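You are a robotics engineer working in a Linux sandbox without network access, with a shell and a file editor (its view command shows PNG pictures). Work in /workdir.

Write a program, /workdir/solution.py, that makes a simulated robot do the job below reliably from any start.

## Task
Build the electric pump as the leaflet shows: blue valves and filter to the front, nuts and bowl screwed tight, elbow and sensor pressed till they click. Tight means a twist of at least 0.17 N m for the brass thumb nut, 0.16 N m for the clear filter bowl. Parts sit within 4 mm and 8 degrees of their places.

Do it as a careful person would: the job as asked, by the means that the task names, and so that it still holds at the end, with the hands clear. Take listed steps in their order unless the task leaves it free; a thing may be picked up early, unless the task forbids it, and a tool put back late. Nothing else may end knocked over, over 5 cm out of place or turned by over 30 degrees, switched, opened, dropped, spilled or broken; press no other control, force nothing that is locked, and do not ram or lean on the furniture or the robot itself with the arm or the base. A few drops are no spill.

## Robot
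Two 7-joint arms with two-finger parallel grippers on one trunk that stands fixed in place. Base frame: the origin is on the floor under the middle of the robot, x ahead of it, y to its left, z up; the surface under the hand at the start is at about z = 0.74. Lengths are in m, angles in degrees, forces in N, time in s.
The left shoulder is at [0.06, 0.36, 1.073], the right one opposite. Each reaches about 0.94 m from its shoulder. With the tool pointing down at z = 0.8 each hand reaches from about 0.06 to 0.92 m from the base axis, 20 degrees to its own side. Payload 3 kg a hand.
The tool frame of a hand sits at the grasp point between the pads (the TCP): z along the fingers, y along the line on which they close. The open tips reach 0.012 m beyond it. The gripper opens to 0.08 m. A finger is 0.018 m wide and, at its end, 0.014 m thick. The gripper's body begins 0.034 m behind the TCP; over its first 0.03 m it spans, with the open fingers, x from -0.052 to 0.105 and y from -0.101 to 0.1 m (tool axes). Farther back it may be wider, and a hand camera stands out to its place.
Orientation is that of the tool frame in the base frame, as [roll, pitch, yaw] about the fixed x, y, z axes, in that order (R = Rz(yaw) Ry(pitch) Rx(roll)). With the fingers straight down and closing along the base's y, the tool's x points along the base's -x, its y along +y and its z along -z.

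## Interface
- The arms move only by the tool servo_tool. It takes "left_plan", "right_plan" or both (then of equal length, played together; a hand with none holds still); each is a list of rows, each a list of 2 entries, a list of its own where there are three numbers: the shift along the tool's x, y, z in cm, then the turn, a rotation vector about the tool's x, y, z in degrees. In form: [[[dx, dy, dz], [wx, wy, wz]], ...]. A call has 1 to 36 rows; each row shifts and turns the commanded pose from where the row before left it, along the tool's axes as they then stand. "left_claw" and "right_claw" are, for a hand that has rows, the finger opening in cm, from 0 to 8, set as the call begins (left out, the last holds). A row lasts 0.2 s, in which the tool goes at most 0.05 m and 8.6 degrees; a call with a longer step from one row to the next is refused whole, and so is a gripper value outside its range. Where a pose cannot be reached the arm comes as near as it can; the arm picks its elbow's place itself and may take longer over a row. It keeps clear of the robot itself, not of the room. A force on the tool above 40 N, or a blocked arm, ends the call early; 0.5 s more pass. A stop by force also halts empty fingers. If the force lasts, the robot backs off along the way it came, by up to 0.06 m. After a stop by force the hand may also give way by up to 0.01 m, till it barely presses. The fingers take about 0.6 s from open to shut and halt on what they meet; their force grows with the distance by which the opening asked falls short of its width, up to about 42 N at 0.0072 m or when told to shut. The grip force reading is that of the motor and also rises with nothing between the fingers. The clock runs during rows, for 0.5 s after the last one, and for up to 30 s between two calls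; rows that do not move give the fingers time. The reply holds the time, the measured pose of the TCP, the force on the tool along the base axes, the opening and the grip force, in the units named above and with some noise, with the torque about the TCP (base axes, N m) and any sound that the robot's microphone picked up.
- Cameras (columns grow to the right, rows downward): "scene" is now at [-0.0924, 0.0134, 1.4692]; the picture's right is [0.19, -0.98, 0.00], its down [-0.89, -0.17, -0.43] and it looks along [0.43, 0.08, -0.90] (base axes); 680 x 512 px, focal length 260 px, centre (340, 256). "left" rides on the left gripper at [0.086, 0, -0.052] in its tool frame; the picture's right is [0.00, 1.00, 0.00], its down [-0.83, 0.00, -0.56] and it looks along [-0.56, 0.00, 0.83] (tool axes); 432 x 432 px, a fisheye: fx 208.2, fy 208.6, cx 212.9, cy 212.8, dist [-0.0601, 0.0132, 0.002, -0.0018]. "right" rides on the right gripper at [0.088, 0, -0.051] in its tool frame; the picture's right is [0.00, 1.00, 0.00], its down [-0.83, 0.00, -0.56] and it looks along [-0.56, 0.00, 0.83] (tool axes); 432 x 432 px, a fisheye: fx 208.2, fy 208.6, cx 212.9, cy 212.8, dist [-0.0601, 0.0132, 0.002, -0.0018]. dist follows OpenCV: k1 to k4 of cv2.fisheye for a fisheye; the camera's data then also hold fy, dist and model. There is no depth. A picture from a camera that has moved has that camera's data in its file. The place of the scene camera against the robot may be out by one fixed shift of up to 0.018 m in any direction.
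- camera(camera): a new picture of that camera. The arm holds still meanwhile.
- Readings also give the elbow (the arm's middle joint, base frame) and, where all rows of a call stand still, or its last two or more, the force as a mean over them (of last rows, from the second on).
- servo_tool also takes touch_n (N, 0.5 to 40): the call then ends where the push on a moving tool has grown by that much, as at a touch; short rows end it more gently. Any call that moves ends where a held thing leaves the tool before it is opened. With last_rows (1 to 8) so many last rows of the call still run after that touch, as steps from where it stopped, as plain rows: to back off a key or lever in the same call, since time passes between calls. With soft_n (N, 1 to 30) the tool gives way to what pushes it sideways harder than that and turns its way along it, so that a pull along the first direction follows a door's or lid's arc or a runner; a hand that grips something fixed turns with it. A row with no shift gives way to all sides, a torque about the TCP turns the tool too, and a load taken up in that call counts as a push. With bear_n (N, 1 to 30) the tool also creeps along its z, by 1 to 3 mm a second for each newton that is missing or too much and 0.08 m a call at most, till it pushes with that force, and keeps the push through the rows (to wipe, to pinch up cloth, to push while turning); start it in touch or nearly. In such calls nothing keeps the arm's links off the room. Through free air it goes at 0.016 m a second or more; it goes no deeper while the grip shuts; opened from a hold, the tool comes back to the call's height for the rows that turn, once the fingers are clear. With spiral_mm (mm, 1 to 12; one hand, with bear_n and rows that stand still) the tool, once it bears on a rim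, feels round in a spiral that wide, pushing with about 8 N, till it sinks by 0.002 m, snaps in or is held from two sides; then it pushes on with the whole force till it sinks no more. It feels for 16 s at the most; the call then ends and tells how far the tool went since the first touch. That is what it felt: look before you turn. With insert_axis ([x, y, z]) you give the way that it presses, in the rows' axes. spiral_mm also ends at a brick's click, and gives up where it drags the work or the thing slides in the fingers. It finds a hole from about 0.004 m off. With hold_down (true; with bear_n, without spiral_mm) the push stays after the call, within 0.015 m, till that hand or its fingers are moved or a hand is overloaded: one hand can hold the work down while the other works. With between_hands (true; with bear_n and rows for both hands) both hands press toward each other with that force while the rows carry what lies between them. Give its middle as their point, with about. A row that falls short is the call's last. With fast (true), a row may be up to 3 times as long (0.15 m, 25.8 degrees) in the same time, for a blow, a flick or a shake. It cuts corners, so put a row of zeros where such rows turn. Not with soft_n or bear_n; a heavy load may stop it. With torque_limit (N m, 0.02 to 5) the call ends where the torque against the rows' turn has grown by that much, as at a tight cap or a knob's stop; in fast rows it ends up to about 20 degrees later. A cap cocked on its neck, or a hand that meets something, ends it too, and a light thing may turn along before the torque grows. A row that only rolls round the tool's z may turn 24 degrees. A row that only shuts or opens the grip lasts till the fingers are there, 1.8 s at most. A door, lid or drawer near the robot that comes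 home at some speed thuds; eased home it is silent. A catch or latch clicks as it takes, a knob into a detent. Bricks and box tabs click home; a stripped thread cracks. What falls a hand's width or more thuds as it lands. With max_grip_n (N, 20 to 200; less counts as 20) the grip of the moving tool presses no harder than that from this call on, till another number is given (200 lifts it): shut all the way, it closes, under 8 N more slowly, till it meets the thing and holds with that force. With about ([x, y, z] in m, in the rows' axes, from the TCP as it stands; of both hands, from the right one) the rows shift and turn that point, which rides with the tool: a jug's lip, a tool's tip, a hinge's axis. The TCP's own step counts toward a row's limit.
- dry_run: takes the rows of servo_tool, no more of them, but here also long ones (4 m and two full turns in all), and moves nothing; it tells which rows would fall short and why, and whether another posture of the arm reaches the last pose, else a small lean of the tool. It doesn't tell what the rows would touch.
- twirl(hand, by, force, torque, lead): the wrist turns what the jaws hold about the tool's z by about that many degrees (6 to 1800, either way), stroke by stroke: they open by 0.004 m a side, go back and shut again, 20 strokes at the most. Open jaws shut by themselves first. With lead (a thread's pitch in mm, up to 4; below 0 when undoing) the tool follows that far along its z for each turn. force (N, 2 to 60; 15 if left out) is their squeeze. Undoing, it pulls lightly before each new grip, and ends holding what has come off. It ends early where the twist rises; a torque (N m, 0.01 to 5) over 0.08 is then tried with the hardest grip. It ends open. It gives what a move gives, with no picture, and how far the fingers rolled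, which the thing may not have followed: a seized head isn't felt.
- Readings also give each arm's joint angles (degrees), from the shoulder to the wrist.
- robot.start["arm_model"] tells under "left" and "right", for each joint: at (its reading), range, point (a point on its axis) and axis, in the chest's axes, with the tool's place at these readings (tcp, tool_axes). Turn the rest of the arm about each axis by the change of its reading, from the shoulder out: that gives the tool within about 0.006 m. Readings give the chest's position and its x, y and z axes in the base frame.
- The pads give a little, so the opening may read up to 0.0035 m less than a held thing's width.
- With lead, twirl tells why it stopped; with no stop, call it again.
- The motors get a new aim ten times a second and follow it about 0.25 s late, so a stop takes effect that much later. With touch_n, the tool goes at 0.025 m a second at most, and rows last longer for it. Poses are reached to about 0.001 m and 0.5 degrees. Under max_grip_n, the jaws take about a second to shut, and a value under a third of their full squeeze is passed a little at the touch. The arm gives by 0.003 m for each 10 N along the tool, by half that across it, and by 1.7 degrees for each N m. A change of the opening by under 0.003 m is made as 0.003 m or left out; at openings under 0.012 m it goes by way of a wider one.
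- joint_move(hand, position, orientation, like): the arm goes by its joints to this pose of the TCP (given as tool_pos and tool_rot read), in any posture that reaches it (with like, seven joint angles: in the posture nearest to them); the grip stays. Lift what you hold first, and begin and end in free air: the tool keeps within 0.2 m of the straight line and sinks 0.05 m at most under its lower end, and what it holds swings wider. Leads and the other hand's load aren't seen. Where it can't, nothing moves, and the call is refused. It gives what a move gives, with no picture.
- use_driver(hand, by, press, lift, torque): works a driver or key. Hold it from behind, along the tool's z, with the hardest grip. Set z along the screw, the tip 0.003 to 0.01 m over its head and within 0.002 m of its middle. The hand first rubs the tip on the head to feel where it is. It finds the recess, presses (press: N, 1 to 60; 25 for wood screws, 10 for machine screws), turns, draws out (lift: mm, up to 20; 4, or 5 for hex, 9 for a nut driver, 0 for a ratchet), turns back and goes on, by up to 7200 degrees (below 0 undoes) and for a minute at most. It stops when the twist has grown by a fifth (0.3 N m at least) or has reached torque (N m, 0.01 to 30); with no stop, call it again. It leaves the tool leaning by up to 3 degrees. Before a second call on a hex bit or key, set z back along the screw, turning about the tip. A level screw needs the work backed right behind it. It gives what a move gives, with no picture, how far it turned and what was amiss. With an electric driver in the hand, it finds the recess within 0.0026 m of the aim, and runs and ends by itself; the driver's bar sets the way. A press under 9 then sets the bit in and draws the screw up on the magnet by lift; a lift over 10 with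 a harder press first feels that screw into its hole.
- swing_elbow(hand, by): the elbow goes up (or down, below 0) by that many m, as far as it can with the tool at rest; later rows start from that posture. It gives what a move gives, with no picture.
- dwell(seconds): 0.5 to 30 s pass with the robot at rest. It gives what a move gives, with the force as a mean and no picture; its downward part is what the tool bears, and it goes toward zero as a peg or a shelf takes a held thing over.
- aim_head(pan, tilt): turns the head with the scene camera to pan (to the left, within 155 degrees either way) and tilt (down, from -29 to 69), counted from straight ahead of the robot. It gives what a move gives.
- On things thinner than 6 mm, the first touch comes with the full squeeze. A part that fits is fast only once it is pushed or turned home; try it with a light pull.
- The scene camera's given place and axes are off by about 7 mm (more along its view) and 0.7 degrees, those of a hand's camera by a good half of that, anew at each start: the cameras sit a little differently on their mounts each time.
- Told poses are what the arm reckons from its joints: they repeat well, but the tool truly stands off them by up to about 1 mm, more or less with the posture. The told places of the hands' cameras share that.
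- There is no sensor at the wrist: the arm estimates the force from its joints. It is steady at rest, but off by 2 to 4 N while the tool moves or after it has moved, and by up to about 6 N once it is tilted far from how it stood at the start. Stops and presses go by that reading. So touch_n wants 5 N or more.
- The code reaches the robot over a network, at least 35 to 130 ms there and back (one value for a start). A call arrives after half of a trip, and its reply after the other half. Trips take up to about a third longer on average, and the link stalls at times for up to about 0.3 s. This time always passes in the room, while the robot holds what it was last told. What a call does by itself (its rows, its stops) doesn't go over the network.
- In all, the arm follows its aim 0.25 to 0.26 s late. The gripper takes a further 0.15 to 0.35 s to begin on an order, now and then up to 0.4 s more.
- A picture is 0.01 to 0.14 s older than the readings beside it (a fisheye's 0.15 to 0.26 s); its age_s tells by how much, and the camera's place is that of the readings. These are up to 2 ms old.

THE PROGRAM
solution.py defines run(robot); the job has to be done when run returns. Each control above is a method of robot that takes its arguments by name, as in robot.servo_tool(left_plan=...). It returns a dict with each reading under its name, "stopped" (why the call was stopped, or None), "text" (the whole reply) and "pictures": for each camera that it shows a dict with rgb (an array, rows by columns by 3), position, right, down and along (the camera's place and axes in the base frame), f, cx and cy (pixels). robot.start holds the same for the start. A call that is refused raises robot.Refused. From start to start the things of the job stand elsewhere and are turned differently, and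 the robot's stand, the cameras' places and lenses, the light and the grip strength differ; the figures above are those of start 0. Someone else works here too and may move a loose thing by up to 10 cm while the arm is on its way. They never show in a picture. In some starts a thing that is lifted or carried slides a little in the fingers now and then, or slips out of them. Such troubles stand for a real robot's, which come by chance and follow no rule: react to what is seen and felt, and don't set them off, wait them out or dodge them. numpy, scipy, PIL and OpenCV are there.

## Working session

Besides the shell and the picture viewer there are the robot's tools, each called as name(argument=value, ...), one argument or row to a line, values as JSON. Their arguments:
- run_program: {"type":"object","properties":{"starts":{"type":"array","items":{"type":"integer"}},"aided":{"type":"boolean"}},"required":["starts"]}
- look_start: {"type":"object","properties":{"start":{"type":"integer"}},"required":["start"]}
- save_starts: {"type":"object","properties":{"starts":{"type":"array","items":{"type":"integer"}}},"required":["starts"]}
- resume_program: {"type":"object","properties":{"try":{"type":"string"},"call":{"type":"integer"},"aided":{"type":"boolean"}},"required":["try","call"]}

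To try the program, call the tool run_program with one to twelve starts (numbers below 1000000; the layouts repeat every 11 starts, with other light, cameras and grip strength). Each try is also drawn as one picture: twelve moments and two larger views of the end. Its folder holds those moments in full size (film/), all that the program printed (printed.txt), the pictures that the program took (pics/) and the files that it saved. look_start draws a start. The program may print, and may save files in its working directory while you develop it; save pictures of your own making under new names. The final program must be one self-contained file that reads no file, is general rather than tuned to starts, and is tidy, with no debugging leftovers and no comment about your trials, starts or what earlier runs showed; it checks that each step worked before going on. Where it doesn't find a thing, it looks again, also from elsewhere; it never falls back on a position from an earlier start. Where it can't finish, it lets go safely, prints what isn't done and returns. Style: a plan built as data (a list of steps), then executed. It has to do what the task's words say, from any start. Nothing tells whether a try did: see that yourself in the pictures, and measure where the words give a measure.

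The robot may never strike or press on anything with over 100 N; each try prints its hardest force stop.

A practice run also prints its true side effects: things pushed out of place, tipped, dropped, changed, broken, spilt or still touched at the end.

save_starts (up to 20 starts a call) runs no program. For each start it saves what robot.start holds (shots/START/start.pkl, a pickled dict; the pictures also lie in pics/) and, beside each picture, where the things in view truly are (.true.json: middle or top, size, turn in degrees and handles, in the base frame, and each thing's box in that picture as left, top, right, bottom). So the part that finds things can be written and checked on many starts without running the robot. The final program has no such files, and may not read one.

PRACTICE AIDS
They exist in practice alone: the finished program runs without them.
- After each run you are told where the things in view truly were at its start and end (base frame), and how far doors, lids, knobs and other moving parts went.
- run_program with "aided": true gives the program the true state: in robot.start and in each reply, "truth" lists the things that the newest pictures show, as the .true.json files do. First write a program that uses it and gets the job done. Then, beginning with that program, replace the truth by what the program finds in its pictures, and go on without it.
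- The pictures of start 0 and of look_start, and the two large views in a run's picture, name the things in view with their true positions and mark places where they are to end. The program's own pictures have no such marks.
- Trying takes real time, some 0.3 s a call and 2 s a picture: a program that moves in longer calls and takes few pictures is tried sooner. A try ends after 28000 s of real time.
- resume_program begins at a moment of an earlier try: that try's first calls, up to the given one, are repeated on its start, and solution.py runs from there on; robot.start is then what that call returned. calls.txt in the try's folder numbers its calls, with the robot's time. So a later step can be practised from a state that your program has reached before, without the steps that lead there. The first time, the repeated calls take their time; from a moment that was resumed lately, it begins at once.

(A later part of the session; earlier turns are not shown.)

```bash
cd /workdir; cat src/h_plan.py
```

```text
# ---------------------------------------------------------------- the plan

@dataclass(frozen=True)
class Thread:
    """A screw joint: its length and pitch, and the twist with which it is tightened (N m)."""
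    length: float
    pitch: float
    torque: float


@dataclass(frozen=True)
class Step:
    """A part goes to its seat, given in the pump's frame.

    It is guided over the last stretch, the entry, and may be let go by the drop above its
    seat where the hand has no room to follow.  If it sticks higher up by more than the
    leeway, it will not slide home.  A part with a thread is screwed down from its seat; one
    with a click is pressed till it snaps in.  A part that cannot be brought to its seat as
    it lies may be stood up in a spare seat first.  In its seat a part shows with at least
    the given score.
    """
    name: str
    kind: Kind
    seat: tuple
    entry: float
    drop: float = 0
    leeway: float = 10
    thread: Thread = None
    click: bool = False
    spares: tuple = ()
    shows: float = 0.56


NUT_THREAD, BOWL_THREAD = Thread(6.8, 1, 0.25), Thread(6.6, 3.3, 0.24)
FRONT_HOLES = (-16, -12, 36.7), (16, -12, 36.7)
PLAN = [
    Step("hub on the shaft", HUB, (0, 0, 0), entry=14, drop=10),
    Step("bearing on the hub", BEARING, (0, 0, 3.5), entry=13.3, drop=10, shows=0.35),
    Step("housing on the studs", HOUSING, (0, 0, 0), entry=80, drop=16),
    Step("diaphragm on the housing", DIAPHRAGM, (0, 0, 19.8), entry=60, drop=4),
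    Step("left piston", PISTON, (-16, 0, 20.6), entry=4.2, leeway=1.3),
    Step("right piston", PISTON, (16, 0, 20.6), entry=4.2, leeway=1.3),
    Step("valve plate, blue rings to the front", PLATE, (0, 0, 25), entry=55),
    Step("left red valve", RED_VALVE, (-16, 12, 36.7), entry=6.4, leeway=3.2, spares=FRONT_HOLES),
    Step("right red valve", RED_VALVE, (16, 12, 36.7), entry=6.4, leeway=3.2, spares=FRONT_HOLES),
    Step("left blue valve", BLUE_VALVE, FRONT_HOLES[0], entry=6.4, leeway=3.2),
    Step("right blue valve", BLUE_VALVE, FRONT_HOLES[1], entry=6.4, leeway=3.2),
    Step("pump head, filter socket to the front", HEAD, (0, 0, 42.8), entry=37),
    Step("left thumb nut", NUT, (-42, 0, 69.5), entry=10, thread=NUT_THREAD),
    Step("right thumb nut", NUT, (42, 0, 69.5), entry=10, thread=NUT_THREAD),
    Step("filter in its socket", FILTER, (0, -48, 61), entry=13.5, shows=0.15),
    Step("bowl over the filter", BOWL, (0, -48, 73.7), entry=24, thread=BOWL_THREAD),
    Step("elbow in the rear port", ELBOW, (0, 41, 57.3), entry=14, click=True, shows=0.3),
    Step("sensor in the middle port", SENSOR, (0, 0, 62.8), entry=7.5, click=True, shows=0.3),
]

# The cost of a transfer above which a part is rather set down on the way, and the cost of doing so.
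AWKWARD, DETOUR = 11, 4


def seat_stations(arms, step, pump, terrain):
    same = likenesses(step.kind, pump @ shift(step.seat))
    drops = np.linspace(0, step.drop, 5 if step.drop else 1)
    poses, extra = np.vstack([raised(same, drop) for drop in drops]), np.repeat(0.25 * drops, len(same))
    return [Station(arm, grips_of(step.kind), poses, terrain, LEAVING_GAP, max(HOVER, step.entry + 20), extra,
                    step.thread.length if step.thread else 0) for arm in arms]


def way_stations(bench, terrain, kind, arms):
    """Batches of poses in which a part may be set down, upright ones first."""
    for rests, count in ((kind.rests[:1], 3), ([rest for rest in kind.rests if abs(rest[0]) > 80], 2)):
        poses = [pose for rest in rests for pose in resting_poses(kind, *rest)[::2 if kind.turns else 1]]
        for place in bench.spots(terrain, kind, arms, count if poses else 0):
            yield [shift(place) @ pose for pose in poses]


def stations_at(arms, kind, pose, terrain):
    return [Station(arm, grips_of(kind), likenesses(kind, pose), terrain) for arm in arms]


def taking_cost(arms, kind, pose, terrain):
    stations = stations_at(arms, kind, pose, terrain)
    transfer = link(stations, stations)
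    return transfer.cost / 2 if transfer else np.inf


def choose_transfer(bench, arms, part, step, limit=AWKWARD):
    """The best transfer of the part to its seat or, if none costs less than the limit, to a place on the way."""
    kind, terrain = part.kind, bench.terrain(part)
    sources = stations_at(arms, kind, part.pose, terrain)
    spares = [replace(step, seat=seat) for seat in step.spares
              if all(distance(p.pose, bench.pump @ shift(seat)) > 5 for p in bench.loose + bench.built)]
    goals = [(goal, seat_stations(arms, goal, bench.pump, terrain)) for goal in [step] + spares]

    def onward(stations, bound=np.inf):
        return next(filter(None, (link(stations, seats, bound, goal) for goal, seats in goals)), None)

    best = onward(sources) if limit else None
    if best and best.cost < limit or not link(sources, sources):
        return best
    for poses in way_stations(bench, terrain, kind, arms):
        for pose in poses:
            bound = best.cost - DETOUR if best else np.inf
            stations = stations_at(arms, kind, pose, terrain)
            first = link(sources, stations, bound - 1)
            if first:
                second = onward(stations, bound - first.cost)
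                first.cost += DETOUR + (second.cost if second else 40 + angle_between(pose[:3, 2], Z) / 3)
                best = first if best is None or first.cost < best.cost else best
        if best and best.cost < 40:
            break
    return best


def slid(part, way, terrain):
    """The pose in which a part comes to rest when it is drawn along the way; None if it meets a step or stays on one."""
    corners = apply(part.pose, part.kind.shape.corners)
    skin = apply(part.pose, part.kind.shape.skin[:, :3])
    under = np.array([terrain.height(skin + t * way).max() for t in np.linspace(0, 1, 15)])
    ground = terrain.height(np.vstack([skin, corners]) + way, 3)
    if np.diff(under).max() > 1 or np.ptp(ground) > 1 or ground.max() < corners[:, 2].min() - 10:
        return None
    upward = part.pose[:3, 2] * np.sign(part.pose[2, 2])
    pose = shift(part.centre + way) @ (swing(upward, Z) if upward[2] > 0.75 else np.eye(4)) @ shift(-part.centre) @ part.pose
    return raised(pose, ground.max() - apply(pose, part.kind.shape.corners)[:, 2].min())


def choose_slide(bench, arms, part):
    """The best way to draw a part that cannot be taken to where it can, or else a stretch of that way; None if there is none."""
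    terrain, ways = bench.terrain(part), []
    for length in (20, 35, 50, 70, 95, 125):
        for way in (apply(turn(Z, bearing), length * X) for bearing in range(0, 360, 24)):
            pose = slid(part, way, terrain)
            if pose is not None:
                ways.append((taking_cost(arms, part.kind, pose, terrain) + length / 50, way))
        if sum(cost < 7 for cost, _ in ways) > 1:
            break
    slides, bearings = [], {}
    for cost, way in sorted(ways, key=lambda w: w[0]):
        if cost < np.inf and len(bearings) < 3:
            bearings.setdefault(round(heading(way)), way)
    for way in bearings.values():
        stretches = [length * unit(way) for length in (16, 32) if length < np.linalg.norm(way) - 5] + [way]
        for arm, opening in itertools.product(arms, (0, WIDEST)):
            slides += itertools.takewhile(bool, (find_slide(arm, opening, part, stretch, terrain) for stretch in stretches))
        if any(slide.cost < 2 * AWKWARD and slide.way is way for slide in slides):
            break
    return min(slides, key=lambda slide: slide.cost - np.linalg.norm(slide.way) / 4, default=None)


def choose_mat_slide(bench, arms, way):
    """How to draw the mat along the way with the shut fingers, as near to its middle as there is room; None if it cannot go."""
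    after = bench.with_mat(shift(way) @ bench.mat)
    if any(after.on_mat(p) != bench.on_mat(p) for p in bench.loose if p in after.loose):
        return None
    terrains = bench.terrain(), after.terrain()
    for spot, yaw, arm in itertools.product(sorted(square(90, 15), key=np.linalg.norm), (0, 45, -45, 90, -90), arms[::-1]):
        tool = shift(apply(bench.mat, spot + Z * (MAT_HEIGHT + FINGER_TIP))) @ turn(Z, yaw) @ DOWN
        if all(arm.slack(pose) > 15 and terrain.room(np.vstack([apply(raised(pose, 9), hand(0)), arm.links(pose)])) >= 8
               for pose, terrain in zip((tool, shift(way) @ tool), terrains)):
            return Slide(0, arm, tool, way)
    return None


def choose_pull(bench, arms, part):
    """How to draw the mat so much nearer that the part on it can be taken, or None."""
    for length in range(20, 90, 10):
        way = -length * bench.mat[:3, 1]
        after = bench.with_mat(shift(way) @ bench.mat)
        moved = after.loose[bench.loose.index(part)]
        if taking_cost(arms, part.kind, moved.pose, after.terrain(moved)) < 4:
            return choose_mat_slide(bench, arms, way)
    return None


def choose_push(bench, arms, part):
    """How to move the mat away from a part that lies hemmed in beside it, or None."""
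    offset = apply(inverse(bench.mat), part.centre)[:2]
    side = np.argmax(np.abs(offset) - np.divide(MAT_SIZE, 2))
    way = -70 * np.sign(offset[side]) * bench.mat[:3, side]
    after = bench.with_mat(shift(way) @ bench.mat)
    if taking_cost(arms, part.kind, part.pose, after.terrain(part)) < np.inf or choose_slide(after, arms, part):
        return choose_mat_slide(bench, arms, way)
    return None


def choose(bench, arms, step):
    """What to do next for the step: a part and its transfer or slide.  It may be a part that is in the way, or none for the mat."""
    parts = [part for part in bench.loose if part.kind is step.kind]
    options = [(part, choose_transfer(bench, arms, part, step)) for part in parts]
    part, transfer = min(options, key=lambda option: option[1].cost if option[1] else np.inf)
    if transfer:
        return part, transfer
    for part in parts:
        near = sorted((p for p in bench.loose if p is not part), key=lambda p: np.linalg.norm(p.centre - part.centre))[:4]
        for group in [[p] for p in near] + [near[:n] for n in (2, 3)]:
            if taking_cost(arms, part.kind, part.pose, bench.terrain(part, *group)) < AWKWARD:
                for other in group:
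                    transfer = choose_transfer(bench, arms, other, next(s for s in PLAN if s.kind is other.kind), 0)
                    if transfer:
                        return other, transfer
        pull = bench.on_mat(part) and choose_pull(bench, arms, part)
        if pull:
            return None, pull
        slide = choose_slide(bench, arms, part)
        if slide:
            return part, slide
        push = not bench.on_mat(part) and choose_push(bench, arms, part)
        if push:
            return None, push
    return parts[0], None
```

```bash
cd /workdir; sed -n 1,330p src/i_job.py
```

```text
# ---------------------------------------------------------------- doing the job

# Places of the tool from which to look: x and y in the pump's frame, height over the table, yaw, opening.
HIGH_VIEWS = {"left": [(-60, -40, 310, 15, 80), (60, -20, 310, 30, 40)],
              "right": [(380, -80, 310, 0, 80), (280, -60, 310, 20, 40)]}
BENCH_VIEWS = {"left": [(-380, -80, 225, 0, 25), (-230, -80, 225, 0, 80), (-80, -70, 225, -15, 50), (30, 40, 235, -20, 25)],
               "right": [(380, -90, 225, 10, 50), (230, -90, 225, 0, 25), (100, -70, 225, 15, 80),
                         (140, 60, 225, 35, 50), (290, 50, 225, 10, 25)]}
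STAND_VIEWS = [(0, 0, 225, -100, 80), (0, 0, 225, 80, 80)]
# Where to begin the search: for the stand from the mat, for each arm's leaflet from the stand.
STAND_NEAR, LEAFLET_NEAR = (-240, -20, STAND_HEIGHT), {"left": (-279, 56, -STAND_HEIGHT), "right": (640, 50, -STAND_HEIGHT)}
# The force of a touch; how high a part may stay over its seat; how far it may be turned there, and be twisted at a time.
TOUCH, SEATED, ALIGNED, TWIST = 6, 2.5, 4, 24
ATTEMPTS = 40


class Hopeless(Exception):
    """There is nothing left to try."""


@dataclass
class Load:
    """A part in a hand: its pose in the tool's frame, the opening with which it was taken and where it is to go."""
    arm: Arm
    kind: Kind
    held: np.ndarray
    opening: float
    transfer: Transfer
    setbacks: int = 0

    @property
    def points(self):
        return np.vstack([hand(self.opening), apply(self.held, self.kind.shape.skin[:, :3])])


class Job:
    """Carries out the steps, looking and feeling as it goes."""

    def __init__(self, robot):
        self.robot = robot
        self.arms = [Arm(robot, name) for name in ("left", "right")]
        self.bench = self.load = self.aim = None

    # ------------------------------------------------------------ getting about

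    def park(self, arm):
        if distance(arm.tool, arm.parking) > 20:
            self.steer(arm, arm.parking)
        if abs(arm.upper_twist) > 25:
            arm.straighten()
            self.check_load()

    def travel(self, arm, goal, **options):
        self.park(next(other for other in self.arms if other is not arm))
        if arm.askew() and distance(arm.tool, goal) > 100:
            self.park(arm)
        self.steer(arm, goal, **options)

    def steer(self, arm, goal, opening=None):
        loaded = self.load and self.load.arm is arm
        points = self.load.points if loaded else hand(arm.opening, opening or arm.opening)
        terrain = self.bench.terrain()
        way = arm.route(goal, terrain, points)
        if way is None and arm.route(arm.parking, terrain, points) is None:
            self.check_load(arm.move(shift(-40, 0, 30) @ arm.tool, 3, touch_n=TOUCH + 2))
            way = arm.route(goal, terrain, points)
        if way is None:
            raise Trouble("there is no free way for the hand")
        stopped = arm.follow(way, opening=opening)
        if loaded:
            self.check_load(stopped)
        if stopped or distance(arm.tool, goal) > 12:
            self.retreat(arm)
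            raise Trouble(f"the hand did not arrive: {stopped}")

    def retreat(self, arm):
        """Lifts the hand clear of the bench, toward its own side if it will not go straight up, and sets the joints right."""
        clear = self.bench.pump[2, 3] + 200
        self.rise(arm, 320, touch_n=20)
        if arm.tool[2, 3] < clear:
            arm.move(shift(120 * unit((arm.parking - arm.tool)[:3, 3])) @ arm.tool, 5, touch_n=TOUCH + 2)
            self.rise(arm, 320, touch_n=20)
        if arm.tool[2, 3] > clear:
            arm.straighten()
        self.check_load()

    def sink(self, arm, height, step=2):
        """Lowers the tool gently to the height; tells whether it touched something."""
        stopped = arm.move(raised(arm.tool, height - arm.tool[2, 3]), step, touch_n=TOUCH)
        self.check_load(stopped)
        return bool(stopped)

    def rise(self, arm, height, **options):
        """Lifts the tool, slowly at first."""
        goal = arm.above(arm.tool, height)
        ease = raised(arm.tool, min(20, goal[2, 3] - arm.tool[2, 3]))
        return arm.follow(arm.between(arm.tool, ease, 5) + arm.between(ease, goal, 15), **options)

    # ------------------------------------------------------------ looking

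    def tour(self, arm, views):
        """Pictures from the places, or from as near to them as the arm comes."""
        pictures = []
        for x, y, height, yaw, opening in views:
            goal = shift(apply(self.bench.pump, (x, y, height - STAND_HEIGHT))) @ turn(Z, yaw) @ DOWN
            inward = unit((arm.shoulder + 520 * X - goal[:3, 3]) * (1, 1, 0))
            goals = np.array([shift(inward * pull) @ goal for pull in range(0, 240, 15)])
            goals = goals[arm.slack(goals) > 8]
            if len(goals):
                with contextlib.suppress(Trouble):
                    self.travel(arm, goals[0], opening=opening)
                    pictures.append(arm.look())
        return pictures

    def look_aside(self, arm, tool, opening=None):
        """A picture, in a list, from a little to one side of the tool's pose."""
        across = unit(np.cross(tool[:3, 1], Z))
        for ahead, aside in itertools.product((45, 0, -45), (50, -50)):
            goal = shift(ahead * across + aside * tool[:3, 1] + 15 * Z) @ tool
            if arm.slack(goal) > 3 and self.bench.terrain().room(hand(opening or arm.opening), goal) >= 8:
                with contextlib.suppress(Trouble):
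                    self.travel(arm, goal, opening=opening)
                    return [arm.look()]
        return []

    def find_bench(self):
        """Finds the mat with the head's camera."""
        mat = find_mat(Picture(self.robot.start["pictures"]["scene"], Eye()))
        for pan, tilt in itertools.product((0, -25, 25), (60, 45)):
            if mat is None:
                for arm in self.arms:
                    arm.move(arm.parking)
                self.robot.aim_head(pan=pan, tilt=tilt)
                mat = find_mat(Picture(self.robot.camera(camera="scene")["pictures"]["scene"], Eye()))
        if mat is None:
            raise Hopeless("the mat with the parts is not to be seen")
        self.bench = Bench(mat @ shift(STAND_NEAR), mat, PLAN)

    def find_stand(self, arm):
        """Finds the motor stand, looking along the bench for it if need be."""
        bench = self.bench
        for aside in (0, -120, 120, -240):
            bench.pump = bench.mat @ shift(STAND_NEAR) @ shift(aside, 0, 0)
            pictures = self.first_look(arm)
            score, bench.pump = locate(pictures, STAND, bench.pump, 110, range(-12, 13, 4))
            if score > FAIR:
                return pictures
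        raise Hopeless("the motor stand is not to be seen")

    def first_look(self, arm):
        pictures = self.tour(arm, HIGH_VIEWS[arm.name])
        if not pictures:
            raise Hopeless(f"the {arm.name} hand cannot get over the bench")
        find_pads(pictures)
        learn_cast(pictures, self.bench.mat)
        return pictures

    def survey(self):
        """Looks over the bench, learns how the hands' cameras sit and finds the parts."""
        self.find_bench()
        bench, (left, right), pictures = self.bench, self.arms, {}
        for arm in self.arms:
            views = self.find_stand(arm) if arm is left else self.first_look(arm)
            screens = [(STAND, bench.pump)]
            bench.leaflets.append(locate(views, LEAFLET, bench.pump @ shift(LEAFLET_NEAR[arm.name]), 90, range(-18, 19, 3), screens)[1])
            pictures[arm] = views + self.tour(arm, BENCH_VIEWS[arm.name] + STAND_VIEWS * (arm is left))
        bench.mat = locate(pictures[right][:2], MAT, bench.mat, 45, range(-6, 7, 2), screens)[1]
        bench.pump, bench.mat = calibrate(pictures[left] + pictures[right], bench.pump, bench.mat)
        bench.mat_home = bench.mat
        for views in pictures.values():
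            learn_cast(views, bench.mat)
        bench.update(pictures[left] + pictures[right])

    def look_round(self, arm, place):
        """Looks for missing parts round a place."""
        x, y, _ = apply(inverse(self.bench.pump), place)
        views = [(x + dx, np.clip(y + dy, -200, 70), 215, yaw, 60) for dx, dy, yaw in ((-60, -60, -15), (60, -60, 15), (0, 50, 0))]
        self.bench.update(self.tour(arm, views), place, 260)

    def search(self, kind):
        """Looks over the whole bench for a missing part, from other places each time."""
        for dx, dy, spin in ((0, 0, 0), (-60, -40, 30), (60, 30, -30)):
            for arm in sorted(self.arms, key=lambda arm: -distance(arm.tool, arm.parking)):
                views = [(x + dx, y + dy, height - 15, yaw + spin, opening) for x, y, height, yaw, opening in BENCH_VIEWS[arm.name]]
                pictures = self.tour(arm, views)
                self.bench.update(pictures, np.mean([p.camera[:3, 3] for p in pictures] or [arm.shoulder], axis=0), 450)
                if any(part.kind is kind for part in self.bench.loose):
                    return True
            self.bench.refuted.clear()
        return False

    # ------------------------------------------------------------ taking and setting down

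    def fetch(self, step):
        """Takes a part for the step, or does what has to be done before one can be taken."""
        bench = self.bench
        if not any(part.kind is step.kind for part in bench.loose) and not self.search(step.kind):
            raise Hopeless(f"no {step.kind.name} is to be found")
        part, move = choose(bench, self.arms, step)
        if move is None:
            bench.loose.remove(part)
            raise Trouble(f"there is no way to take the {part.kind.name}")
        if part is None:
            self.slide_mat(move)
        elif isinstance(move, Slide):
            self.slide(part, move)
        else:
            self.grasp(part, move)
            self.check_load(self.rise(move.arm, 25))

    def approach(self, arm, part, tool, opening):
        """Brings the hand over the tool's pose and looks closely at the part and its neighbours."""
        bench, hover, place = self.bench, arm.above(tool, HOVER), part.centre
        self.aim = arm, tool
        pictures = self.look_aside(arm, hover, opening)
        self.travel(arm, hover, opening=opening)
        pictures.append(arm.look())
        bench.review(pictures, part, closely=True)
        bench.update(pictures, place, 170, done=part)
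        if part not in bench.loose:
            if not any(other.kind is part.kind for other in bench.loose):
                self.look_round(arm, place)
            raise Trouble(f"the {part.kind.name} is no longer there")

    def recheck(self, arm, part, planned, tool, *openings):
        """Makes sure that the tool's pose, as the close look has it, is still much like the planned one and has room."""
        if (distance(tool, planned) > 10 or swerve(tool, planned) > 8 or arm.slack(tool) < -3
                or self.bench.terrain(part).hits(hand(*openings), tool)):
            raise Trouble(f"the {part.kind.name} lies otherwise than it seemed")

    def descend(self, arm, part, tool, beyond=0):
        """Lowers the empty hand to the tool's pose at the part; to be sure of the ground, it may feel for it beyond."""
        part.views = []
        arm.move(raised(tool, arm.tool[2, 3] - tool[2, 3]), 5)
        for height, pace in ((18, 4), (-beyond, 2), (0, 2)):
            if arm.tool[2, 3] > tool[2, 3] + height + 1.5:
                arm.move(raised(tool, height), pace, touch_n=TOUCH + 1)
        if arm.tool[2, 3] > tool[2, 3] + SEATED:
            self.rise(arm, HOVER)
            raise Trouble(f"the fingers met something on their way to the {part.kind.name}")

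    def drag(self, arm, way, force):
        row = row_between(arm.tool, shift(way / (ROWS_PER_CALL - 6)) @ arm.tool)
        arm.bear([STILL] * 6 + [row] * (ROWS_PER_CALL - 6), force)
        self.rise(arm, HOVER)

    def slide(self, part, slide):
        arm, place = slide.arm, part.centre
        self.approach(arm, part, slide.tool, slide.opening)
        tool = shift(part.centre - place) @ slide.tool
        self.recheck(arm, part, slide.tool, tool, slide.opening)
        self.descend(arm, part, tool, beyond=4)
        self.drag(arm, slide.way, 5)
        pose = slid(part, slide.way, self.bench.terrain(part))
        part.pose = shift(slide.way) @ part.pose if pose is None else pose
        if self.bench.on_mat(part):
            self.follow_mat(arm, slide.way)

    def slide_mat(self, slide):
        arm, height = slide.arm, slide.tool[2, 3]
        self.travel(arm, arm.above(slide.tool, HOVER), opening=0)
        self.sink(arm, height + 12, 4) or self.sink(arm, height - 5, 1.5)
        if arm.tool[2, 3] > height + 4:
            self.look_round(arm, slide.tool[:3, 3])
            raise Trouble("the fingers met something on their way to the mat")
        self.drag(arm, slide.way, 12)
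        self.follow_mat(arm, slide.way)

    def follow_mat(self, arm, way=0 * X):
        """Sees where the mat is after it may have been drawn along the way, or pushed about."""
        bench = self.bench
        x, y, _ = apply(inverse(bench.pump), bench.mat[:3, 3])
        pictures = self.tour(arm, [(x, y - 90, 290, 0, 80), (x, y - 40, 290, 30, 80)])
        if pictures:
            reach, screens = np.linalg.norm(way) / 2 + 40, [(STAND, bench.pump)]
            self.bench = bench.with_mat(locate(pictures, MAT, shift(way / 2) @ bench.mat, reach, range(-12, 13, 3), screens)[1])

    def put_back_mat(self):
        with contextlib.suppress(self.robot.Refused):
            self.follow_mat(self.arms[1])
        for _ in range(4):
            way = (self.bench.mat_home - self.bench.mat)[:3, 3]
            slide = np.linalg.norm(way) > 15 and choose_mat_slide(self.bench, self.arms, way)
            if slide:
                with contextlib.suppress(Trouble, self.robot.Refused):
                    self.slide_mat(slide)

    def grasp(self, part, transfer):
        arm, planned, terrain = transfer.arm, transfer.start @ transfer.grip, self.bench.terrain(part)
        room = min(2, terrain.room(fingers(transfer.width + TAKING_GAP), planned))
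        gap = next((g for g in (18, 14, 10) if terrain.room(fingers(transfer.width + g), planned) >= room), TAKING_GAP)
        opening = min(transfer.width + gap, WIDEST)
        self.approach(arm, part, planned, opening)
        start = nearest_likeness(part.kind, part.pose, transfer.start)
        tool = start @ transfer.grip
        ground, lying = terrain.height(apply(tool, fingers(opening))).min(), abs(start[2, 2]) < 0.5
        low = part.centre[2] - ground < (9 if lying else 4.1)
        self.recheck(arm, part, planned, tool, transfer.width, opening)
        self.descend(arm, part, tool, beyond=(3 + 2 * lying) * low)
        self.shut(part, start, transfer)

    def shut(self, part, pose, transfer):
        """Shuts the fingers on the part, which has this pose."""
        arm, opening = transfer.arm, transfer.arm.opening
        halted = all(arm.servo([STILL], opening=0)["stopped"] for _ in range(3))
        if halted or not -4 < arm.opening - transfer.width < 2:
            arm.servo([STILL], opening=opening)
            self.rise(arm, HOVER)
            part.misses += 1
            if part.misses > 1:
                self.bench.forget(part)
            if self.bench.on_mat(part):
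                self.follow_mat(arm)
            raise Trouble(f"the fingers missed the {part.kind.name}")
        held = inverse(arm.tool) @ pose
        held[1, 3] = inverse(transfer.grip)[1, 3]
        self.bench.loose.remove(part)
        self.load = Load(arm, part.kind, held, arm.opening, transfer)

    def check_load(self, stopped=None):
        """Makes sure that the part is still in the fingers; if not, looks for it."""
        load = self.load
        if load and ("left the tool" in (stopped or "") or load.arm.opening < load.opening - 5):
            self.load, place = None, load.arm.tool[:3, 3]
            self.bench.refuted.clear()
            self.rise(load.arm, HOVER)
            self.look_round(load.arm, place)
            raise Trouble(f"the {load.kind.name} slipped out of the fingers")
```

```bash
cd /workdir; sed -n 330,580p src/i_job.py; cat src/d_room.py
```

```text
            raise Trouble(f"the {load.kind.name} slipped out of the fingers")

    def bring(self, height):
        """Carries the part to so high over its goal, sees how it is held and returns the tool's pose at the goal."""
        load, arm, end = self.load, self.load.arm, self.load.transfer.end
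        self.aim = arm, end @ inverse(load.held)
        self.travel(arm, arm.above(end @ inverse(load.held), height))
        load.held = see_held(arm.look(), load.kind, load.held)
        tool = end @ inverse(load.held)
        if arm.slack(tool) < -2 or self.bench.terrain().hits(hand(load.opening + LEAVING_GAP), raised(tool, 3)):
            load.transfer = None
            raise Trouble(f"the {load.kind.name} has turned in the fingers")
        self.check_load(arm.move(raised(tool, max(arm.tool[2, 3] - tool[2, 3], height - 8)), 5))
        return tool

    def release(self):
        """Opens the fingers, lifts the hand and returns the part, which is loose again."""
        load, self.load = self.load, None
        part = Part(load.kind, load.arm.tool @ load.held)
        self.bench.loose.append(part)
        load.arm.servo([STILL] * 2, opening=max(load.arm.opening, load.opening + LEAVING_GAP + 1.5))
        self.rise(load.arm, HOVER)
        return part

    def find_rest(self):
        """Chooses where to set the part down with the grip that the hand has on it."""
        load, terrain = self.load, self.bench.terrain()
        grips = Grips(inverse(load.held)[None], np.array([load.opening + 1]), np.zeros(1))
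        for poses in way_stations(self.bench, terrain, load.kind, [load.arm]):
            cost, end = Station(load.arm, grips, np.vstack([likenesses(load.kind, p) for p in poses]), terrain).best(0)
            if end is not None:
                return Transfer(cost, load.arm, grips.poses[0], grips.widths[0], None, end)
        pose = load.arm.tool @ load.held
        low = raised(pose, -apply(load.arm.tool, load.points)[:, 2].min())
        place = next(self.bench.spots(terrain, load.kind, [load.arm], 1))
        return Transfer(0, load.arm, grips.poses[0], grips.widths[0], None, shift(place - (*pose[:2, 3], 0)) @ low)

    def set_down(self):
        load = self.load
        load.transfer = load.transfer or self.find_rest()
        tool = self.bring(HOVER)
        self.sink(load.arm, tool[2, 3] + 12, 4) or self.sink(load.arm, tool[2, 3] - 8, 1.5)
        self.release()

    # ------------------------------------------------------------ fitting

    def seat(self, step):
        return self.bench.pump @ shift(step.seat)

    def feel(self, arm, radius):
        """Bears down lightly and feels round for the hole; tells whether the part is caught in it."""
        stopped = arm.bear([STILL] * 2, 10, spiral_mm=radius)
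        self.check_load(stopped)
        return "two sides" in (stopped or "")

    def insert(self, step):
        """Lowers the part into its seat, feeling for the way in wherever it stays too high."""
        load, arm, centre = self.load, self.load.arm, step.kind.shape.centre
        drop = round(apply(load.transfer.end, centre)[2] - apply(self.seat(step), centre)[2], 1)
        sure = -np.inf if step.thread else drop + min(SEATED, 0.7 * step.leeway)
        for radius in (4, 6, 8):
            tool = self.bring(step.entry - drop + 18)
            home, caught = tool[2, 3] - drop, False
            self.check_load(arm.move(raised(tool, step.entry - drop + 3), 3, touch_n=TOUCH))
            touched = arm.move(raised(tool, 0 if drop else -8), 2, touch_n=TOUCH)
            self.check_load(touched)
            first = arm.tool[2, 3]
            for _ in range(3):
                height = arm.tool[2, 3] - home
                if not touched or height < sure:
                    break
                caught = self.feel(arm, radius)
                if not drop + SEATED < arm.tool[2, 3] - home < height - 1:
                    break
                touched = self.sink(arm, home + (drop or -8))
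            if (arm.tool[2, 3] - home < min(drop + step.leeway, step.entry + (1 if caught else -SEATED))
                    or caught and first - arm.tool[2, 3] > step.entry / 2 + 0.8):
                return
            self.check_load(self.rise(arm, 12))
        load.transfer = None
        raise Trouble(f"the {step.kind.name} does not find its way in")

    def screw(self, step):
        """Turns the part down till it is tight; takes it off again if the thread does not run."""
        arm, thread, rolled = self.load.arm, step.thread, 0
        turns = 360 * thread.length / thread.pitch
        while rolled < 1.7 * turns:
            reply = arm.read(self.robot.twirl(hand=arm.name, by=min(1800, 1.7 * turns), force=30, torque=thread.torque, lead=thread.pitch))
            rolled += max(reply["fingers rolled"], 100)
            if "twist" in (reply["stopped"] or ""):
                if rolled > 0.6 * turns:
                    return
                break
        arm.read(self.robot.twirl(hand=arm.name, by=-min(1800, rolled + 180), force=30, lead=-thread.pitch))
        arm.servo([STILL], opening=0)
        self.check_load(self.rise(arm, 25, touch_n=15))
        raise Trouble(f"the thread of the {step.kind.name} does not run")

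    def press(self, step):
        """Presses the part till it clicks, or till a light pull shows that it is fast."""
        arm = self.load.arm
        for force in (20, 30):
            if not arm.latched:
                arm.bear([STILL] * 8, force)
        if not arm.latched:
            arm.move(raised(arm.tool, -12), 0.5, touch_n=36)
        if not arm.latched:
            arm.bear([STILL] * 8, 1)
            if not arm.move(raised(arm.tool, 8), 1, touch_n=12):
                raise Trouble(f"the {step.kind.name} does not click")
            arm.bear([STILL] * 8, 20)
            arm.latched = True

    def inspect(self, arm, part, step):
        """How the part sits after the hand has let go of it: in its seat, unless it is clearly seen higher up."""
        kind, seat = step.kind, self.seat(step)
        views, screens = [arm.look()] + self.look_aside(arm, arm.tool), self.bench.screens(seat[:3, 3], part)
        spins = range(0, 360 // kind.turns, 10) if step.click else [0]
        lifts = np.vstack([square(1, 1) + Z * height for height in np.arange(4.5, step.entry + 3, 1.5)])
        _, low = max((scan(views, kind.shape, seat @ turn(Z, spin), square(1, 1), screens) for spin in spins), key=lambda r: r[0])
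        seated, high = (settle(views, kind, pose, screens) for pose in (low, scan(views, kind.shape, low, lifts, screens)[1]))
        return high if high.merit > seated.merit + 0.08 else seated

    def confirm(self, part, seen, transfer):
        """Makes sure that the part is in its seat; if it does not show well there, that it is not near it or where it was taken."""
        bench, step = self.bench, transfer.step
        offset = seen.pose[:3, 3] - self.seat(step)[:3, 3]
        if seen.score < step.shows:
            bench.forget(part)
            for place in (part.centre, transfer.start[:3, 3]):
                if bench.missing()[step.kind]:
                    self.look_round(transfer.arm, place)
            if seen.score < HOPELESS - 0.05 or not bench.missing()[step.kind]:
                raise Trouble(f"the {step.kind.name} did not stay in its seat")
            bench.loose.append(part)
        elif seen.score > FAIR and not step.click and max(offset[2] - min(step.leeway, 4), np.hypot(*offset[:2]) - 3.5) > 1.5:
            part.pose = seen.pose
            raise Trouble(f"the {step.kind.name} does not sit right")

    def click_in(self, step):
        """Presses the part home, but not before it is seen to point the right way: it can hardly be turned afterwards."""
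        arm, transfer, seat, tool = self.load.arm, self.load.transfer, self.seat(step), self.load.arm.tool
        for may_twist in [True] * 4 + [False] * 3:
            part = self.release()
            seen = self.inspect(arm, part, step)
            if not arm.latched:
                self.confirm(part, seen, transfer)
            part.pose = nearest_likeness(step.kind, seen.pose, transfer.end)
            error = heading((inverse(transfer.end) @ part.pose)[:3, 0])
            if abs(error) > TWIST and not arm.latched:
                raise Trouble(f"the {step.kind.name} points the wrong way")
            twist = np.clip(error, -TWIST, TWIST) if may_twist and abs(error) > ALIGNED + 3 * arm.latched else 0
            if arm.latched and not twist:
                return
            way = [seat @ turn(Z, twist * t) @ inverse(seat) @ tool for t in np.linspace(0.5, -0.5, 11)]
            self.travel(arm, arm.above(way[0], HOVER))
            self.descend(arm, part, way[0])
            self.shut(part, part.pose, transfer)
            if twist:
                arm.follow(way[1:], torque_limit=0.8)
            else:
                self.press(step)
        raise Trouble(f"the {step.kind.name} does not stay clicked in")

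    def fit(self, step):
        """Fits the part that the hand holds, makes sure that it sits and returns it."""
        arm, transfer, seat = self.load.arm, self.load.transfer, self.seat(step)
        arm.latched = False
        self.insert(step)
        if step.click:
            try:
                self.click_in(step)
            except Trouble:
                if self.load or not arm.latched:
                    raise
            part = next(p for p in self.bench.loose if p.kind is step.kind)
        elif step.thread:
            self.screw(step)
            part, seat = self.release(), raised(seat, -step.thread.length)
        else:
            part = self.release()
            self.confirm(part, self.inspect(arm, part, step), transfer)
        part.pose = seat
        return part

    # ------------------------------------------------------------ step by step

    def carry_out(self, step):
        for arm in self.arms:
            arm.setbacks.clear()
        for _ in range(ATTEMPTS):
            goal, self.aim = self.load and self.load.transfer and self.load.transfer.step, None
            try:
                if self.load is None:
                    self.fetch(step)
                elif goal is None:
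                    self.set_down()
                elif goal is step:
                    return self.bench.build_in(self.fit(step))
                else:
                    self.fit(goal)
            except (Trouble, self.robot.Refused) as trouble:
                print(f"{step.name}: {trouble}")
                self.note_setback()
        raise Hopeless("too many setbacks")

    def note_setback(self):
        """Sees to it that what has gone wrong is not tried the same way for ever."""
        if self.aim:
            arm, tool = self.aim
            arm.setbacks.append(tool)
        if self.load:
            self.load.setbacks += 1
            if self.load.setbacks > 1:
                self.load.transfer = None

    def withdraw(self):
        """Sets down what is still held, puts the mat back and takes the hands away."""
        for _ in range(3):
            with contextlib.suppress(Trouble, self.robot.Refused):
                if self.load:
                    self.load.transfer = None
                    self.set_down()
        with contextlib.suppress(Trouble, self.robot.Refused):
            if self.load:
                self.sink(self.load.arm, self.bench.pump[2, 3] - STAND_HEIGHT)
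                self.release()
        if self.bench:
            self.put_back_mat()
            for arm in self.arms * 2:
                with contextlib.suppress(Trouble, self.robot.Refused):
                    self.park(arm)


def run(robot):
    job, steps = Job(robot), collections.deque(PLAN)
    try:
        job.survey()
        while steps:
            job.carry_out(steps[0])
            steps.popleft()
    except Exception as reason:
        print(f"Stopped: {reason}.  Not done: {'; '.join(step.name for step in steps)}.")
    else:
        print("The pump is built.")
    job.withdraw()


# ---------------------------------------------------------------- room for the hands

def loft(step, *sections):
    """Points on the skin of a body that runs through rectangles (z, x0, x1, y0, y1)."""
    def through(a, b):
        return np.linspace(a, b, int(np.ceil((b - a) / step)) + 1)

    sections, points = np.array(sections, float), []
    levels = through(sections[0, 0], sections[-1, 0])
    for z in levels:
        x0, x1, y0, y1 = (np.interp(z, sections[:, 0], column) for column in sections.T[1:])
        points += [(x, y, z) for x in through(x0, x1) for y in through(y0, y1)
                   if z in levels[[0, -1]] or x in (x0, x1) or y in (y0, y1)]
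    return np.array(points)


def tube(radius, a, b):
    """Points on the skin of a cylinder between two points."""
    way = np.subtract(b, a)
    skin = cylinder(radius, 0, np.linalg.norm(way), None, step=10, lines="bt")
    return apply(shift(a) @ swing(Z, way), np.vstack([skin.skin[:, :3], skin.edges[:, :3]]))


FINGER_TIP, PAD_MIDDLE, PAD_HALF, WIDEST = 12.2, 3, 8.5, 80
FINGER = loft(3, (-34, -10.5, 10.5, 6, 25), (-21, -10, 10, 4, 24.5), (-5, -9, 9, 0, 14.3), (FINGER_TIP, -9, 9, 0, 14))
PALM = np.vstack([loft(5, (-105, -23, 23, -104, 104), (-72, -21, 21, -104, 104), (-61, -19, 19, -102, 102),
                       (-38, -18, 18, -101, 101), (-34, -16, 16, -100, 100)),
                  loft(5, (-105, -32, 32, -65, 65), (-80, -30, 30, -45, 45), (-72, -25, 25, -45, 45)),
                  loft(8, (-142, -24, 24, 40, 95), (-105, -24, 24, 40, 95)),
                  loft(5, (-88, -53, -22, -17.5, 17.5), (-44.5, -53, -22, -17.5, 17.5)),
                  loft(5, (-105, 32, 109, -15, 15), (-80, 32, 109, -15, 15), (-73, 58, 108, -15, 15),
                       (-59, 76, 107, -15, 15), (-50, 88, 104, -15, 15))])
WRIST = np.vstack([tube(46, (88, 0, -82), (88, 0, 106)), tube(50, (0, -48, 0), (0, 124, 0)),
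                   loft(7, (50, 0, 60, -40, 40), (62, 14, 60, -34, 34))])
SLEEVE = np.vstack([tube(40, (0, 84, 0), (-220, 50, 0)), tube(56, (-150, 0, 0), (-400, 0, 0))])


def fingers(opening):
    return np.vstack([(FINGER + (0, opening / 2, 0)) * (1, side, 1) for side in (1, -1)])


def hand(*openings):
    return np.vstack([PALM] + [fingers(min(opening, WIDEST)) for opening in openings])


def outposts(opening):
    """A few outer points of the hand, for a quick first test."""
    tips = [(x, side * (opening / 2 + y), z) for x in (-9, 9) for y in (0, 14) for z in (-6, FINGER_TIP) for side in (1, -1)]
    palm = [(x, y, z) for x, z in ((-16, -34), (16, -34), (-19, -61), (19, -61)) for y in range(-100, 101, 40)]
    return np.array(tips + palm + [(x, y, z) for x, z in ((-53, -44.5), (-42, -44.5), (106, -50)) for y in (-17, 17)], float)


# The table's front edge, the walls and the place of the other kit, in the pump's frame.
TABLE_FRONT, BACK_WALL = -195, 252
FURNITURE = Shape(block(1400, 40, -STAND_HEIGHT, 900, None, (0, BACK_WALL + 20), step=500),
                  block(40, 600, -STAND_HEIGHT, 900, None, (-615, 0), step=500),
                  block(200, 600, -STAND_HEIGHT, 30, None, (660, 100), step=500))


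class Terrain:
    """A height map of the bench.  What is clear of it stays clear on the way straight up."""

    CORNER, SIZE = np.array([-620, -260]), np.array([1320, 540])
    MARGINS = (1, 2, 3, 5, 8, 14)

    def __init__(self, pump, things):
        self.frame = shift(*-self.CORNER, pump[2, 3]) @ inverse(pump)
        self.table = pump[2, 3] - STAND_HEIGHT
        tops = []
        for shape, pose in [(FURNITURE, pump)] + things:
            for solid in shape.solids:
                corners = apply(self.frame @ pose, solid.corners)
                tops.append((corners[:, 2].max(), corners[:, :2]))
        heights = np.full(self.SIZE[::-1], self.table, np.float32)
        heights[:TABLE_FRONT - self.CORNER[1]] -= 30
        for top, outline in sorted(tops, key=lambda t: t[0]):
            cv2.fillConvexPoly(heights, cv2.convexHull(np.rint(outline * 16).astype(np.int32)), float(top), shift=4)
        self.maps = {0: heights}
        for margin in range(1, self.MARGINS[-1] + 1):
            heights = cv2.dilate(heights, cv2.getStructuringElement(cv2.MORPH_CROSS if margin % 2 else cv2.MORPH_RECT, (3, 3)))
            if margin in self.MARGINS:
                self.maps[margin] = heights

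    def cell(self, points):
        cell = np.clip(points[..., :2] + 0.5, 0, self.SIZE - 1).astype(int)
        return cell[..., 1], cell[..., 0]

    def over(self, points, margin):
        """How high points in the map's frame are above all that lies within the margin of them."""
        return points[..., 2] - self.maps[margin][self.cell(points)]

    def height(self, points, margin=0):
        """The height of the map at the points."""
        return self.maps[margin][self.cell(apply(self.frame, points))]

    def level_radius(self, points):
        """How far round the points the map stays at one height."""
        level = cv2.morphologyEx(self.maps[0], cv2.MORPH_GRADIENT, np.ones((3, 3))) < 1
        return cv2.distanceTransform(np.uint8(level), cv2.DIST_L2, 3)[self.cell(apply(self.frame, points))]

    def room(self, points, pose=np.eye(4)):
        """The widest margin that all the points keep."""
        points = apply(self.frame @ pose, points)
        for margin in self.MARGINS[::-1]:
            points = points[self.over(points, margin) < margin]
            if not len(points):
                return margin
        return 0

    def keeps(self, margin, points, pose=np.eye(4)):
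        """Which of the points keep the margin."""
        return self.over(apply(self.frame @ pose, points), margin) >= margin

    def hits(self, points, pose):
        return self.over(apply(self.frame @ pose, points), 0).min() < -1

    def may_fit(self, points, poses):
        poses = (self.frame @ poses).astype(np.float32)
        points = points.astype(np.float32) @ poses[:, :3, :3].transpose(0, 2, 1) + poses[:, None, :3, 3]
        return self.over(points, 1).min(1) >= 1
```

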